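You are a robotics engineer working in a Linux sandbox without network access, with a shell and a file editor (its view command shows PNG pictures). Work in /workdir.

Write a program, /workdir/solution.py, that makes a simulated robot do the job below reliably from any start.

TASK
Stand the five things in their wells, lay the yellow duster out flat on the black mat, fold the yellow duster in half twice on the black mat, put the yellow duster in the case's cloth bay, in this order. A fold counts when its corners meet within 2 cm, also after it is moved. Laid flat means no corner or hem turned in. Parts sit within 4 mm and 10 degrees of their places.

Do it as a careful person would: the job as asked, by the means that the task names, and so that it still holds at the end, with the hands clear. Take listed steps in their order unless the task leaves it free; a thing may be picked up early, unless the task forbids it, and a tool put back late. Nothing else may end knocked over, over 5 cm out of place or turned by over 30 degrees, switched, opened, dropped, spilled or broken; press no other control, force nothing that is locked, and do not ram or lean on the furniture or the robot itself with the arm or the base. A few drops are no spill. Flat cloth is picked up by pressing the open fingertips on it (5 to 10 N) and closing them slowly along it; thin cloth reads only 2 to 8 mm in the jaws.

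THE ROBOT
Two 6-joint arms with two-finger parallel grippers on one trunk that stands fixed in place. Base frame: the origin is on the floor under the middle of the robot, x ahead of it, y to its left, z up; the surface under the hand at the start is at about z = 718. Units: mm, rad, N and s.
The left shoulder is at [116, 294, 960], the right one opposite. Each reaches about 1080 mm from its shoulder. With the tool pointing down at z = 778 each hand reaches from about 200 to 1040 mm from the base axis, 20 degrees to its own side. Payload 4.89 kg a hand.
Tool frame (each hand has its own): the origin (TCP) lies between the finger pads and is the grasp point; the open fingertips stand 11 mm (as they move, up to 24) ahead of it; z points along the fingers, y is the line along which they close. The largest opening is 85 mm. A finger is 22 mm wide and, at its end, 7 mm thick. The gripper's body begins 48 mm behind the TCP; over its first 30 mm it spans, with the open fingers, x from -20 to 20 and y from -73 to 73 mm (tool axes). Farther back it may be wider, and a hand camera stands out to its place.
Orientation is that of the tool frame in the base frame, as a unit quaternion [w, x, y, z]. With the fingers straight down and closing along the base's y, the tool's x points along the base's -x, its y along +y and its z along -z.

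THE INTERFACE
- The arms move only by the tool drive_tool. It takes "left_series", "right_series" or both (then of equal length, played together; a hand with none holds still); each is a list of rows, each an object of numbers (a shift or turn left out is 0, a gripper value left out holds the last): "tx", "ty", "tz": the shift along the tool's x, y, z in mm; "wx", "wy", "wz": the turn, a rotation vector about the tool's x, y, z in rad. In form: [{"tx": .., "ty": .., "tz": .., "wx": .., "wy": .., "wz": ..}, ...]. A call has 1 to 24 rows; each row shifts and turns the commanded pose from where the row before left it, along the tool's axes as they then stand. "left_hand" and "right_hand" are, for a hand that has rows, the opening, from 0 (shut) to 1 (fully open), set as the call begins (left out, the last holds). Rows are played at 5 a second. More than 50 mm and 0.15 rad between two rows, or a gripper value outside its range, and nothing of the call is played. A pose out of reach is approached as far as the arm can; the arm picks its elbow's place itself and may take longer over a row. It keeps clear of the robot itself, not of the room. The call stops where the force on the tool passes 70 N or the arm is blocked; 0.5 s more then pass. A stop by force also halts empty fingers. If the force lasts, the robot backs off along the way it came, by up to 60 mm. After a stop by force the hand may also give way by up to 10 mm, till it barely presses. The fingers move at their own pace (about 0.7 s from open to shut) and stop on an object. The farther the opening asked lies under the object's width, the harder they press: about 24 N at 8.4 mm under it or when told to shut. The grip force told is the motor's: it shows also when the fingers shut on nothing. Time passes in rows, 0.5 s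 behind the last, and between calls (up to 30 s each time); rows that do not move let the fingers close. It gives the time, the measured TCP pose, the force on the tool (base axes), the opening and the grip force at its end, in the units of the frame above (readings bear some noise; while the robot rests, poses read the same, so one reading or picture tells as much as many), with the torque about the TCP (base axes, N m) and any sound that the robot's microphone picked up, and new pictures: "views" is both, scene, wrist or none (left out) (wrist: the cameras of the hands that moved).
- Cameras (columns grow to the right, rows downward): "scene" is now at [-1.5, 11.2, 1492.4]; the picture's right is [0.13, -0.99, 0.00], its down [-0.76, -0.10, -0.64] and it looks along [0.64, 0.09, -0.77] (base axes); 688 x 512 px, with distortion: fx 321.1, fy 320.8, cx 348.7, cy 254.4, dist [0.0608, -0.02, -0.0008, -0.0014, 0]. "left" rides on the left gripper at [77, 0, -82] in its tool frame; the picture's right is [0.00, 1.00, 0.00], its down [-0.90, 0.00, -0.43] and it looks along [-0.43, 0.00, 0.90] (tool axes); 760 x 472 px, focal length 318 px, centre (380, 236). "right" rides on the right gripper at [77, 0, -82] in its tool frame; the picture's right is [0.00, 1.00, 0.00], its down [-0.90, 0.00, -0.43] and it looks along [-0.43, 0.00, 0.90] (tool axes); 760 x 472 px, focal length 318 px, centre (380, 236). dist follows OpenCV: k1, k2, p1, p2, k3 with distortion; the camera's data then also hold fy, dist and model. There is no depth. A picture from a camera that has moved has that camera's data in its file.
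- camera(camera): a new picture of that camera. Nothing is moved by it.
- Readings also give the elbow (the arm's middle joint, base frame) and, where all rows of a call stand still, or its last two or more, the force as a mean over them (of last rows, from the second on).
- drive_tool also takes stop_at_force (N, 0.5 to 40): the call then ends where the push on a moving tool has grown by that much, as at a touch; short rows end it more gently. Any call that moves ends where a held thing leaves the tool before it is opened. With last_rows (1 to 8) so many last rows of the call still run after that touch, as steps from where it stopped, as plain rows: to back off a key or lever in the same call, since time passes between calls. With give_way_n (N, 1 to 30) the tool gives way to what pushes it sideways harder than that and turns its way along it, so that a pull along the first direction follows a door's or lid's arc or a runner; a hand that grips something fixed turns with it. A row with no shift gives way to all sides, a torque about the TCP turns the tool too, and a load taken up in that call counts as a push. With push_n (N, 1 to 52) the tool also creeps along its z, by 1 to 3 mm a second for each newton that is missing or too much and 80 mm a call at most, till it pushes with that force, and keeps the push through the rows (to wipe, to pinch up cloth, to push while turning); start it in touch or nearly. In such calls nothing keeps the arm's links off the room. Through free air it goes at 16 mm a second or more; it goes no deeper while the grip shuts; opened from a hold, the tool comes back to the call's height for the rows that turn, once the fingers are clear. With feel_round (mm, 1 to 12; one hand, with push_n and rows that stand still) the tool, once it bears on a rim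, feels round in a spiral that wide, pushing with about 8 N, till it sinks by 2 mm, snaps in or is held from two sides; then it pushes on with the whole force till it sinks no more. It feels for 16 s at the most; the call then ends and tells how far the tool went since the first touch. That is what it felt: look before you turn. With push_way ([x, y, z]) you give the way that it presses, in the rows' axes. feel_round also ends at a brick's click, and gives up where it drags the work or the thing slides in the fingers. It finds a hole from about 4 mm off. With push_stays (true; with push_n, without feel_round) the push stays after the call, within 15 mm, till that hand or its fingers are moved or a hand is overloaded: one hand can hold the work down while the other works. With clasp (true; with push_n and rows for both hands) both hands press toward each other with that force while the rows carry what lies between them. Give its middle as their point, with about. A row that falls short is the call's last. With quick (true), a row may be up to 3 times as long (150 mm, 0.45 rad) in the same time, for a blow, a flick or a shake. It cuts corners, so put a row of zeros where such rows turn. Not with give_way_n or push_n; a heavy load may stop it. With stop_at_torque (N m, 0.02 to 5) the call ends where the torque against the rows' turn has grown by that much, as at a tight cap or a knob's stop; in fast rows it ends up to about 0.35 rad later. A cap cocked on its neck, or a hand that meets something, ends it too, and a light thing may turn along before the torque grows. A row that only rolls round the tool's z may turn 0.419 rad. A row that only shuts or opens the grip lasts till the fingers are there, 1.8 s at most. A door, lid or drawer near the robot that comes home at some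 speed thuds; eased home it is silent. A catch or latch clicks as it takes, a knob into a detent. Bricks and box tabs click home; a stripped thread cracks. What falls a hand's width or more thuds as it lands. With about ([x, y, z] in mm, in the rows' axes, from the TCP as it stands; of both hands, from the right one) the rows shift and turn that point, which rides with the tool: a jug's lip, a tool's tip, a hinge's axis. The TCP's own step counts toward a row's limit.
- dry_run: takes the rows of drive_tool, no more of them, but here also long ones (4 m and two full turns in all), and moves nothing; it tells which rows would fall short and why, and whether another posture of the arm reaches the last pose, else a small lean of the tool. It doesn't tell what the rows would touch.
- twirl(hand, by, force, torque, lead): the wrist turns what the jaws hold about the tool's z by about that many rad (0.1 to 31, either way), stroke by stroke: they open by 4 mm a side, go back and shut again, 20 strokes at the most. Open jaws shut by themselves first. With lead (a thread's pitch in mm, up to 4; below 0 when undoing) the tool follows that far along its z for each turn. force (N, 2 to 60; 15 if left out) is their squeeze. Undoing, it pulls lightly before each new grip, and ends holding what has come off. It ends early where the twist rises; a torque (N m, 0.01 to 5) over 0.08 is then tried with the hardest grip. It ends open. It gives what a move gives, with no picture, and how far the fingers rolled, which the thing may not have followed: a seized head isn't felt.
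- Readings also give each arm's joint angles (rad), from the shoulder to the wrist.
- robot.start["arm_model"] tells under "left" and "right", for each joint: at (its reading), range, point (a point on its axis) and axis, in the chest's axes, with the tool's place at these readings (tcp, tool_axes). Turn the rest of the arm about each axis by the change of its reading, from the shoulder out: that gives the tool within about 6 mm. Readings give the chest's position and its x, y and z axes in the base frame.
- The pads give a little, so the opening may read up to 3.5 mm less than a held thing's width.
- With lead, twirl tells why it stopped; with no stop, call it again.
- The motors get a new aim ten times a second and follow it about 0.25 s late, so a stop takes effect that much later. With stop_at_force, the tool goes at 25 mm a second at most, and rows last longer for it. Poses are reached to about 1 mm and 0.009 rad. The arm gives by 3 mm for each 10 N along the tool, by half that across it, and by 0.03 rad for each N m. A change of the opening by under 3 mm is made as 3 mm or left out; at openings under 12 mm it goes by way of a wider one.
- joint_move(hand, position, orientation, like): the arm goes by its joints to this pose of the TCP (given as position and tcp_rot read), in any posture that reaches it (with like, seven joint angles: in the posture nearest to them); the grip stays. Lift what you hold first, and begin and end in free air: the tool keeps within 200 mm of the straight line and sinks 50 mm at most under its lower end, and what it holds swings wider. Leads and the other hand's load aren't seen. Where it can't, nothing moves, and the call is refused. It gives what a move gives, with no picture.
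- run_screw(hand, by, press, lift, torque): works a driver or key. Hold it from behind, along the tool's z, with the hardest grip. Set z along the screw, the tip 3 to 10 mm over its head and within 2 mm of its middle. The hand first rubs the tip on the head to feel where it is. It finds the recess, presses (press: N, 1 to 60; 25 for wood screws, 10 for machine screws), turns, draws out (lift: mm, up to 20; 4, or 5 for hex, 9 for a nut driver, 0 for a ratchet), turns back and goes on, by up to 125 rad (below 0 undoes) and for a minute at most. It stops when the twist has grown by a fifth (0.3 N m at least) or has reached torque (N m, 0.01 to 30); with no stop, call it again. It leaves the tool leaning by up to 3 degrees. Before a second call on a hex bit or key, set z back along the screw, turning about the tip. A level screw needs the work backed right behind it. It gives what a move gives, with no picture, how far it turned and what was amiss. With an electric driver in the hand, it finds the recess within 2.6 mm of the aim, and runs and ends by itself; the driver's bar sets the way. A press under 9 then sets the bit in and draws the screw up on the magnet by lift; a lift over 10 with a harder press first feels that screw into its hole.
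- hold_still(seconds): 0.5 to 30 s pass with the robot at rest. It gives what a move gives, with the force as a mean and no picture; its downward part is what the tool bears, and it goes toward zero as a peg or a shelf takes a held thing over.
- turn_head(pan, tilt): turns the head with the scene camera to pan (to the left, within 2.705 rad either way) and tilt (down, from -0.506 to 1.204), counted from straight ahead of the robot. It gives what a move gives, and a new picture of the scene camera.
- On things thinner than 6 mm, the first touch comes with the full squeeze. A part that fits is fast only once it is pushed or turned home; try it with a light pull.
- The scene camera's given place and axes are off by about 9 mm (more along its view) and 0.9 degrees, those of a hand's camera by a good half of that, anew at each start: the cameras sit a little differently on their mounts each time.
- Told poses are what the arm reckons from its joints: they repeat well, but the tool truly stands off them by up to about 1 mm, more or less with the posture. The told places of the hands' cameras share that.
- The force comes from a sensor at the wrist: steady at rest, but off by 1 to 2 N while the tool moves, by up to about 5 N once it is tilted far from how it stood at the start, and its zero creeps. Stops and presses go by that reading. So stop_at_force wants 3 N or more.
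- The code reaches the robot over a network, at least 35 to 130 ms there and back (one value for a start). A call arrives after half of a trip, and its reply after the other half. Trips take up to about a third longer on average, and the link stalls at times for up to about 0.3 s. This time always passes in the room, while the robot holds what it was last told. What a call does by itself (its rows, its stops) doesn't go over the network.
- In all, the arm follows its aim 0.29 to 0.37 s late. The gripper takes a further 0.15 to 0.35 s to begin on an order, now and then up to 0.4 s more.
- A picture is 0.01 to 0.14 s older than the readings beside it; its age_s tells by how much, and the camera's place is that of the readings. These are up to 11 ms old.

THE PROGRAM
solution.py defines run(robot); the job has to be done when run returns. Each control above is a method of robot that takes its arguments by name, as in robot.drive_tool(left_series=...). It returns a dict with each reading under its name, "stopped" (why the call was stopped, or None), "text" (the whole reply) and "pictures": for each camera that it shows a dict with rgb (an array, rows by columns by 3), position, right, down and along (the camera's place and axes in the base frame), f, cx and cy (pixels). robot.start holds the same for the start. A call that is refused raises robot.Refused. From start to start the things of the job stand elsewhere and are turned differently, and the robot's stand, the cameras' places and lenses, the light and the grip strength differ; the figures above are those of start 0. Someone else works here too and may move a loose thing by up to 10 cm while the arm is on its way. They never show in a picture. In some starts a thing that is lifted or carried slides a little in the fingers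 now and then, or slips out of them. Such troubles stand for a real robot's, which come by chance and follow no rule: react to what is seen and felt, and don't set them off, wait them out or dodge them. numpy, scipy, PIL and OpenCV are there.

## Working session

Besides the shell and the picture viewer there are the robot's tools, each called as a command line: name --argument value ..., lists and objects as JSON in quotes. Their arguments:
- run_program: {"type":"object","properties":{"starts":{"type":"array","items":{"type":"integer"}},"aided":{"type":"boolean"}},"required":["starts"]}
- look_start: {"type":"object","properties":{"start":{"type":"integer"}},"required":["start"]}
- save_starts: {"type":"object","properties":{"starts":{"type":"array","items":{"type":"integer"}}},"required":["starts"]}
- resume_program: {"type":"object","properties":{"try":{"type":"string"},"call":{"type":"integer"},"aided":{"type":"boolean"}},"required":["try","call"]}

Start 0 reads:
time_s: 0.0
left_position: [584.1, 507.3, 1033.1]
left_tcp_rot: [0.0, 0.0, 1.0, 0.0]
left_force: [0.0, 0.0, 0.0]
left_ft_torque: [0.0, 0.0, 0.0]
left_width: 85.0
left_grip_force: 0.1
left_joint angles: [-0.421, 0.087, 0.0, 1.763, 1.85, 1.571, -0.421]
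left_elbow: [97.1, 429.0, 1383.0]
right_position: [557.6, -58.7, 1075.4]
right_tcp_rot: [0.0, 0.0, 1.0, 0.001]
right_force: [0.0, 0.0, 0.0]
right_ft_torque: [0.0, 0.0, 0.0]
right_width: 85.0
right_grip_force: 0.1
right_joint angles: [0.408, 0.265, 0.0, 1.44, 1.705, 1.569, 0.408]
right_elbow: [160.2, -369.0, 1369.9]
chest position: [-0.1, 0.1, 960.1]
chest axes: [[1.0, 0.0, 0.0], [0.0, 1.0, 0.0], [0.0, 0.0, 1.0]]
head pan, tilt: [0.133, 0.873]
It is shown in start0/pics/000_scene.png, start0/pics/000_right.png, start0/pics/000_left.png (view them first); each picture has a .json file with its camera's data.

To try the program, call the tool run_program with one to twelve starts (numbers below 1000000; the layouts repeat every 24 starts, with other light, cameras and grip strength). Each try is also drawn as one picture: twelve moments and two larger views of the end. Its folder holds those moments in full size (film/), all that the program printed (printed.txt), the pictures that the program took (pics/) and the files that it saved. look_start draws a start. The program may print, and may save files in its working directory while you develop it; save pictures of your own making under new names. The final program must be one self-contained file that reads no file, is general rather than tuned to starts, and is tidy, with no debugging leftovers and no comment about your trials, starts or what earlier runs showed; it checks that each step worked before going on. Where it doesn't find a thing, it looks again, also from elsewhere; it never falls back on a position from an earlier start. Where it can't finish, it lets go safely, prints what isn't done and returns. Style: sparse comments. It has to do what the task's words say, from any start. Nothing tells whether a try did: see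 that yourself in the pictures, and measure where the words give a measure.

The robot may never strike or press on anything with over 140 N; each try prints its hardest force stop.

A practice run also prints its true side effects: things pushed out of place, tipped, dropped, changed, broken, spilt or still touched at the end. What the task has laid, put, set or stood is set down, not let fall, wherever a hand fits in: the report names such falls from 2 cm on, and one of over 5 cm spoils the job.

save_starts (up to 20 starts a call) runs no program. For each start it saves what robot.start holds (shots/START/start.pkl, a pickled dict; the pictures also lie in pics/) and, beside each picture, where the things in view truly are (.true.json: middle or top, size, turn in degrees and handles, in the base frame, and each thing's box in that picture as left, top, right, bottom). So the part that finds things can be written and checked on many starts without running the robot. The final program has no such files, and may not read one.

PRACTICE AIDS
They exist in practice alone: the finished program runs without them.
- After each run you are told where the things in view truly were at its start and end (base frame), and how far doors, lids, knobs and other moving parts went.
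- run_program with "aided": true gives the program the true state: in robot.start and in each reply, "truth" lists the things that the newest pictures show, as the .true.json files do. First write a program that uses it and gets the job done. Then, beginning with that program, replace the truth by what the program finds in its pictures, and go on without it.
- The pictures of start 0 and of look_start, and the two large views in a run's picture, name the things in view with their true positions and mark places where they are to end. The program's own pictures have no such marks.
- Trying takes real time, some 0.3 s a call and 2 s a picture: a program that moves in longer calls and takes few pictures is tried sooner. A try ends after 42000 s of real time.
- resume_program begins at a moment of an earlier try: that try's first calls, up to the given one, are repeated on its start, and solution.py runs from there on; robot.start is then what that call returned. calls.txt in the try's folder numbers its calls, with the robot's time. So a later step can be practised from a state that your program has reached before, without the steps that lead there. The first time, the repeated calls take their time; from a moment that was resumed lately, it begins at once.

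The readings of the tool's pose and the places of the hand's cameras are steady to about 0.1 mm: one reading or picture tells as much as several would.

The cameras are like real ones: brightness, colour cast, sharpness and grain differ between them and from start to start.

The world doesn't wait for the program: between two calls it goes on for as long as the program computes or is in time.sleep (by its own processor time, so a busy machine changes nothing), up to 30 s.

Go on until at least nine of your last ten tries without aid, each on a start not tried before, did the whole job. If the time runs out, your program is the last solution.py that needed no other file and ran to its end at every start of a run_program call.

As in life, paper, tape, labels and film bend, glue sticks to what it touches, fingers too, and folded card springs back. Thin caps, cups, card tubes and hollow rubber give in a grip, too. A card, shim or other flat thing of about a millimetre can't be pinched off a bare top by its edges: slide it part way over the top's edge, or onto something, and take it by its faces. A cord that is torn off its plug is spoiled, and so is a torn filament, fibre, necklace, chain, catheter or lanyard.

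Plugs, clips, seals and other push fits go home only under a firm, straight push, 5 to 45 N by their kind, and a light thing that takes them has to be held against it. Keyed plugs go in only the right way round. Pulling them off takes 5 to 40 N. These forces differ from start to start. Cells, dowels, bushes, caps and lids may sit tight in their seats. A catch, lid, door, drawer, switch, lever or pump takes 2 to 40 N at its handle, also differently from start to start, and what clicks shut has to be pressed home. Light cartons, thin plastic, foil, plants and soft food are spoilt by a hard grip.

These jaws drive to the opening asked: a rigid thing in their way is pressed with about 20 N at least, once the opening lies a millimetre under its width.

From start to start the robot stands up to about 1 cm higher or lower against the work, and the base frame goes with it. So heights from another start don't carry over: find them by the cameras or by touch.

```bash
cd /workdir && ls -laR . | head -50 && cat start0/pics/*.json && nproc && free -g && python3 -c "import cv2,scipy,numpy,sys;print(cv2.__version__,scipy.__version__,numpy.__version__,sys.version)"
```

```text
.:
total 16
drwxr-xr-x  4 agent agent 4096 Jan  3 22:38 .
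drwxr-xr-x 22 root  root  4096 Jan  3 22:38 ..
drwxr-xr-x  2 agent agent 4096 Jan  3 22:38 pics
drwxr-xr-x  3 agent agent 4096 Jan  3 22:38 start0

./pics:
total 8
drwxr-xr-x 2 agent agent 4096 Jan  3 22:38 .
drwxr-xr-x 4 agent agent 4096 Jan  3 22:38 ..

./start0:
total 12
drwxr-xr-x 3 agent agent 4096 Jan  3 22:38 .
drwxr-xr-x 4 agent agent 4096 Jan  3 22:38 ..
drwxr-xr-x 2 agent agent 4096 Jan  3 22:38 pics

./start0/pics:
total 1476
drwxr-xr-x 2 agent agent   4096 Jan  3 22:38 .
drwxr-xr-x 3 agent agent   4096 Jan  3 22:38 ..
-rw-r--r-- 1 agent agent    195 Jan  1  1970 000_left.json
-rw-r--r-- 1 agent agent 470018 Jan  1  1970 000_left.png
-rw-r--r-- 1 agent agent    192 Jan  1  1970 000_right.json
-rw-r--r-- 1 agent agent 442875 Jan  1  1970 000_right.png
-rw-r--r-- 1 agent agent    271 Jan  1  1970 000_scene.json
-rw-r--r-- 1 agent agent 570611 Jan  1  1970 000_scene.png
{"position": [506.4, 508.0, 1114.3], "right": [-0.0002, 1.0, -0.0016], "down": [0.9026, 0.0009, 0.4303], "along": [0.4303, -0.0014, -0.9026], "f": 317.9, "cx": 380.0, "cy": 236.0, "age_s": 0.043}{"position": [480.4, -58.5, 1157.6], "right": [0.0001, 1.0, -0.0003], "down": [0.903, 0.0001, 0.4297], "along": [0.4297, -0.0004, -0.903], "f": 317.9, "cx": 380.0, "cy": 236.0, "age_s": 0.035}{"position": [-1.5, 11.2, 1492.4], "right": [0.1323, -0.9912, 0.0], "down": [-0.7589, -0.1013, -0.6433], "along": [0.6376, 0.0851, -0.7656], "f": 321.1, "cx": 348.7, "cy": 254.4, "fy": 320.8, "dist": [0.0608, -0.02, -0.0008, -0.0014, 0], "model": "radial", "age_s": 0.02}2
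               total        used        free      shared  buff/cache   available
Mem:               3           0           3           0           0           3
Swap:              0           0           0
4.12.0 1.16.1 2.3.5 3.13.15 (main, Aug  5 2026, 12:25:43) [GCC 15.3.0]
```

View /workdir/start0/pics/000_scene.png

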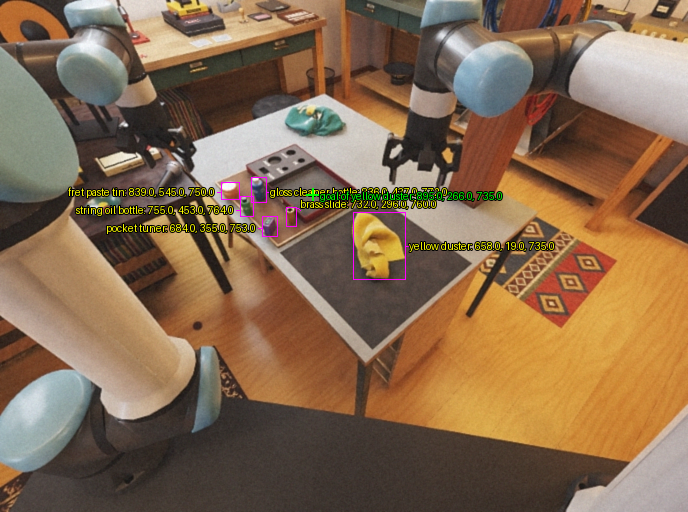

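View /workdir/start0/pics/000_right.png

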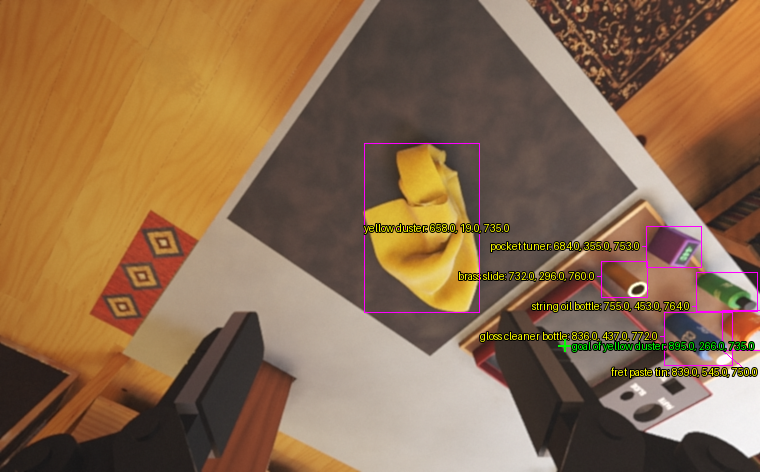

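View /workdir/start0/pics/000_left.png

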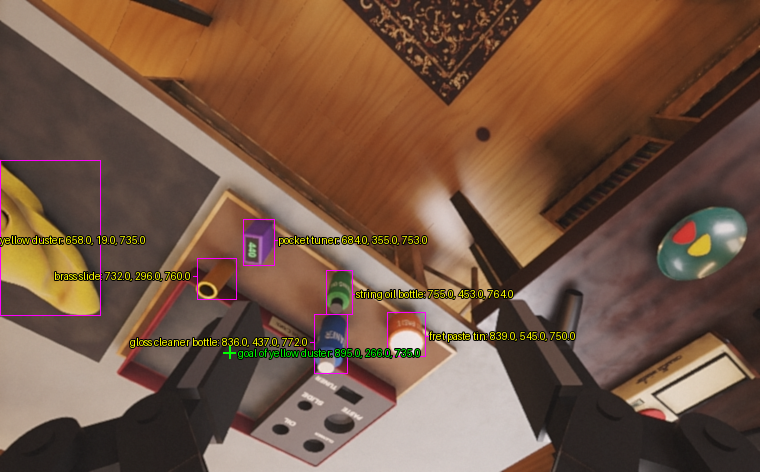

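save_starts --starts '[0,1,2,3,4,5,6,7,8,9,10,11,12,13,14,15,16,17,18,19]'

```text
shots/0: start.pkl, pics/000_scene.true.json, pics/000_right.true.json, pics/000_left.true.json
shots/1: start.pkl, pics/000_scene.true.json, pics/000_right.true.json, pics/000_left.true.json
shots/2: start.pkl, pics/000_scene.true.json, pics/000_right.true.json, pics/000_left.true.json
shots/3: start.pkl, pics/000_scene.true.json, pics/000_right.true.json, pics/000_left.true.json
shots/4: start.pkl, pics/000_scene.true.json, pics/000_right.true.json, pics/000_left.true.json
shots/5: start.pkl, pics/000_scene.true.json, pics/000_right.true.json, pics/000_left.true.json
shots/6: start.pkl, pics/000_scene.true.json, pics/000_right.true.json, pics/000_left.true.json
shots/7: start.pkl, pics/000_scene.true.json, pics/000_right.true.json, pics/000_left.true.json
shots/8: start.pkl, pics/000_scene.true.json, pics/000_right.true.json, pics/000_left.true.json
shots/9: start.pkl, pics/000_scene.true.json, pics/000_right.true.json, pics/000_left.true.json
shots/10: start.pkl, pics/000_scene.true.json, pics/000_right.true.json, pics/000_left.true.json
shots/11: start.pkl, pics/000_scene.true.json, pics/000_right.true.json, pics/000_left.true.json
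shots/12: start.pkl, pics/000_scene.true.json, pics/000_right.true.json, pics/000_left.true.json
shots/13: start.pkl, pics/000_scene.true.json, pics/000_right.true.json, pics/000_left.true.json
shots/14: start.pkl, pics/000_scene.true.json, pics/000_right.true.json, pics/000_left.true.json
shots/15: start.pkl, pics/000_scene.true.json, pics/000_right.true.json, pics/000_left.true.json
shots/16: start.pkl, pics/000_scene.true.json, pics/000_right.true.json, pics/000_left.true.json
shots/17: start.pkl, pics/000_scene.true.json, pics/000_right.true.json, pics/000_left.true.json
shots/18: start.pkl, pics/000_scene.true.json, pics/000_right.true.json, pics/000_left.true.json
shots/19: start.pkl, pics/000_scene.true.json, pics/000_right.true.json, pics/000_left.true.json
```

```bash
cd /workdir && ls -R shots | head -30; cat shots/0/pics/*scene.true.json; python3 -c "
import pickle
d=pickle.load(open('shots/0/start.pkl','rb'))
for k,v in d.items():
    if k=='pictures':
        for c,p in v.items(): print(c,{a:(b if a!='rgb' else b.shape) for a,b in p.items()})
    else: print(k,repr(v))
"
```

```text
shots:
0
1
10
11
12
13
14
15
16
17
18
19
2
3
4
5
6
7
8
9

shots/0:
pics
start.pkl

shots/0/pics:
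000_left.json
000_left.png
000_left.true.json
{"time_s": 0.0, "things": [{"name": "brass slide", "centre": [732.0, 296.0, 760.0], "size": [24.0, 24.0, 60.0], "yaw": -53.0, "tilt": 0, "foot_top_z": [730.0, 790.0], "box": [286, 207, 296, 226]}, {"name": "fret paste tin", "centre": [839.0, 545.0, 750.0], "size": [52.0, 52.0, 40.0], "yaw": -25.0, "tilt": 0, "foot_top_z": [730.0, 770.0], "box": [221, 182, 239, 199]}, {"name": "pocket tuner", "centre": [684.0, 355.0, 753.0], "size": [42.0, 24.0, 46.0], "yaw": -10.0, "tilt": 0, "foot_top_z": [730.0, 776.0], "box": [262, 216, 277, 236]}, {"name": "gloss cleaner bottle", "centre": [836.0, 437.0, 772.0], "size": [38.0, 38.0, 85.0], "yaw": -57.0, "tilt": 0, "foot_top_z": [730.0, 815.0], "box": [251, 177, 266, 202]}, {"name": "string oil bottle", "centre": [755.0, 453.0, 764.0], "size": [29.0, 29.0, 68.0], "yaw": 154.0, "tilt": 0, "foot_top_z": [730.0, 798.0], "box": [240, 196, 253, 216]}, {"name": "yellow duster", "centre": [658.0, 19.0, 735.0], "corners": [[544.0, 6.0, 737.0], [643.0, -82.0, 719.0], [804.0, 24.0, 727.0], [808.0, 85.0, 733.0]], "top_z": 774.0, "own_corners": [[586.0, -24.0, 719.0], [665.0, 39.0, 719.0], [799.0, 54.0, 719.0], [643.0, -82.0, 719.0]], "lies_open": 0.31, "box": [353, 212, 405, 279]}, {"name": "case's cloth bay", "top": [895.0, 266.0, 735.0], "size": [226.0, 218.0], "yaw": -131.0}]}stopped None
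text 'time_s: 0.0\nleft_position: [584.1, 507.3, 1033.1]\nleft_tcp_rot: [0.0, 0.0, 1.0, 0.0]\nleft_force: [0.0, 0.0, 0.0]\nleft_ft_torque: [0.0, 0.0, 0.0]\nleft_width: 85.0\nleft_grip_force: 0.1\nleft_joint angles: [-0.421, 0.087, 0.0, 1.763, 1.85, 1.571, -0.421]\nleft_elbow: [97.1, 429.0, 1383.0]\nright_position: [557.6, -58.7, 1075.4]\nright_tcp_rot: [0.0, 0.0, 1.0, 0.001]\nright_force: [0.0, 0.0, 0.0]\nright_ft_torque: [0.0, 0.0, 0.0]\nright_width: 85.0\nright_grip_force: 0.1\nright_joint angles: [0.408, 0.265, 0.0, 1.44, 1.705, 1.569, 0.408]\nright_elbow: [160.2, -369.0, 1369.9]\nchest position: [-0.1, 0.1, 960.1]\nchest axes: [[1.0, 0.0, 0.0], [0.0, 1.0, 0.0], [0.0, 0.0, 1.0]]\nhead pan, tilt: [0.133, 0.873]'
time_s 0.0
left_position [584.1, 507.3, 1033.1]
left_tcp_rot [0.0, 0.0, 1.0, 0.0]
left_force [0.0, 0.0, 0.0]
left_ft_torque [0.0, 0.0, 0.0]
left_width 85.0
left_grip_force 0.1
left_joint angles [-0.421, 0.087, 0.0, 1.763, 1.85, 1.571, -0.421]
left_elbow [97.1, 429.0, 1383.0]
right_position [557.6, -58.7, 1075.4]
right_tcp_rot [0.0, 0.0, 1.0, 0.001]
right_force [0.0, 0.0, 0.0]
right_ft_torque [0.0, 0.0, 0.0]
right_width 85.0
right_grip_force 0.1
right_joint angles [0.408, 0.265, 0.0, 1.44, 1.705, 1.569, 0.408]
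right_elbow [160.2, -369.0, 1369.9]
chest position [-0.1, 0.1, 960.1]
chest axes [[1.0, 0.0, 0.0], [0.0, 1.0, 0.0], [0.0, 0.0, 1.0]]
head pan, tilt [0.133, 0.873]
scene {'position': array([  -1.5,   11.2, 1492.4]), 'right': array([ 0.1323, -0.9912,  0.    ]), 'down': array([-0.7589, -0.1013, -0.6433]), 'along': array([ 0.6376,  0.0851, -0.7656]), 'f': 321.1, 'cx': 348.7, 'cy': 254.4, 'fy': 320.8, 'dist': array([ 0.0608, -0.02  , -0.0008, -0.0014,  0.    ]), 'model': 'radial', 'age_s': 0.02, 'rgb': (512, 688, 3)}
right {'position': array([ 480.4,  -58.5, 1157.6]), 'right': array([ 1.e-04,  1.e+00, -3.e-04]), 'down': array([9.030e-01, 1.000e-04, 4.297e-01]), 'along': array([ 4.297e-01, -4.000e-04, -9.030e-01]), 'f': 317.9, 'cx': 380.0, 'cy': 236.0, 'age_s': 0.035, 'rgb': (472, 760, 3)}
left {'position': array([ 506.4,  508. , 1114.3]), 'right': array([-2.0e-04,  1.0e+00, -1.6e-03]), 'down': array([9.026e-01, 9.000e-04, 4.303e-01]), 'along': array([ 0.4303, -0.0014, -0.9026]), 'f': 317.9, 'cx': 380.0, 'cy': 236.0, 'age_s': 0.043, 'rgb': (472, 760, 3)}
arm_model {'left': {'at': [-0.41993, 0.08779, 0.0, 1.76243, 1.8504, 1.5708, -0.42028], 'range': [[-2.96706, 2.96706], [-1.65806, 1.95477], [0.0, 0.0], [0.03491, 2.86234], [-1.15192, 4.76475], [-2.96706, 2.96706], [-3.05433, 3.05433]], 'point': [[60.0, 420.0, 0.0], [116.3, 294.0, 0.0], [116.3, 294.0, 0.0], [96.9, 428.8, 423.4], [440.9, 582.4, 315.2], [492.7, 466.5, 315.2], [584.0, 507.3, 215.3]], 'axis': [[0.0, 0.0, -1.0], [-0.4078, 0.9131, 0.0], [0.0, 0.0, 0.0], [-0.4078, 0.9131, 0.0], [0.4078, -0.9131, 0.0], [0.9131, 0.4078, 0.0001], [-0.0001, -0.0001, 1.0]], 'slides': [False, False, False, False, False, False, False], 'tcp': [584.0, 507.3, 73.2], 'tool_axes': [[-1.0, 0.0002, -0.0001], [0.0002, 1.0, 0.0001], [0.0001, 0.0001,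 -1.0]]}, 'right': {'at': [0.40806, 0.26581, 0.0, 1.43972, 1.70571, 1.56957, 0.40841], 'range': [[-2.96706, 2.96706], [-1.65806, 1.95477], [0.0, 0.0], [0.03491, 2.86234], [-1.15192, 4.76475], [-2.96706, 2.96706], [-3.05433, 3.05433]], 'point': [[60.0, -420.0, 0.0], [5.2, -293.3, 0.0], [5.2, -293.3, 0.0], [159.7, -369.3, 410.1], [516.3, -215.1, 357.4], [465.9, -98.6, 357.4], [557.6, -58.8, 257.4]], 'axis': [[0.0, 0.0, 1.0], [-0.3968, 0.9179, 0.0], [0.0, 0.0, 0.0], [-0.3968, 0.9179, 0.0], [0.3968, -0.9179, 0.0], [-0.9179, -0.3968, 0.0], [-0.0004, 0.0011, -1.0]], 'slides': [False, False, False, False, False, False, False], 'tcp': [557.6, -58.6, 115.3], 'tool_axes': [[-1.0, 0.0003, 0.0004], [0.0003, 1.0, 0.0011], [-0.0004, 0.0011, -1.0]]}}
```

save_starts --starts '[20,21,22,23,24,25,48,49]'

```text
shots/20: start.pkl, pics/000_scene.true.json, pics/000_right.true.json, pics/000_left.true.json
shots/21: start.pkl, pics/000_scene.true.json, pics/000_right.true.json, pics/000_left.true.json
shots/22: start.pkl, pics/000_scene.true.json, pics/000_right.true.json, pics/000_left.true.json
shots/23: start.pkl, pics/000_scene.true.json, pics/000_right.true.json, pics/000_left.true.json
shots/24: start.pkl, pics/000_scene.true.json, pics/000_right.true.json, pics/000_left.true.json
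shots/25: start.pkl, pics/000_scene.true.json, pics/000_right.true.json, pics/000_left.true.json
shots/48: start.pkl, pics/000_scene.true.json, pics/000_right.true.json, pics/000_left.true.json
shots/49: start.pkl, pics/000_scene.true.json, pics/000_right.true.json, pics/000_left.true.json
```

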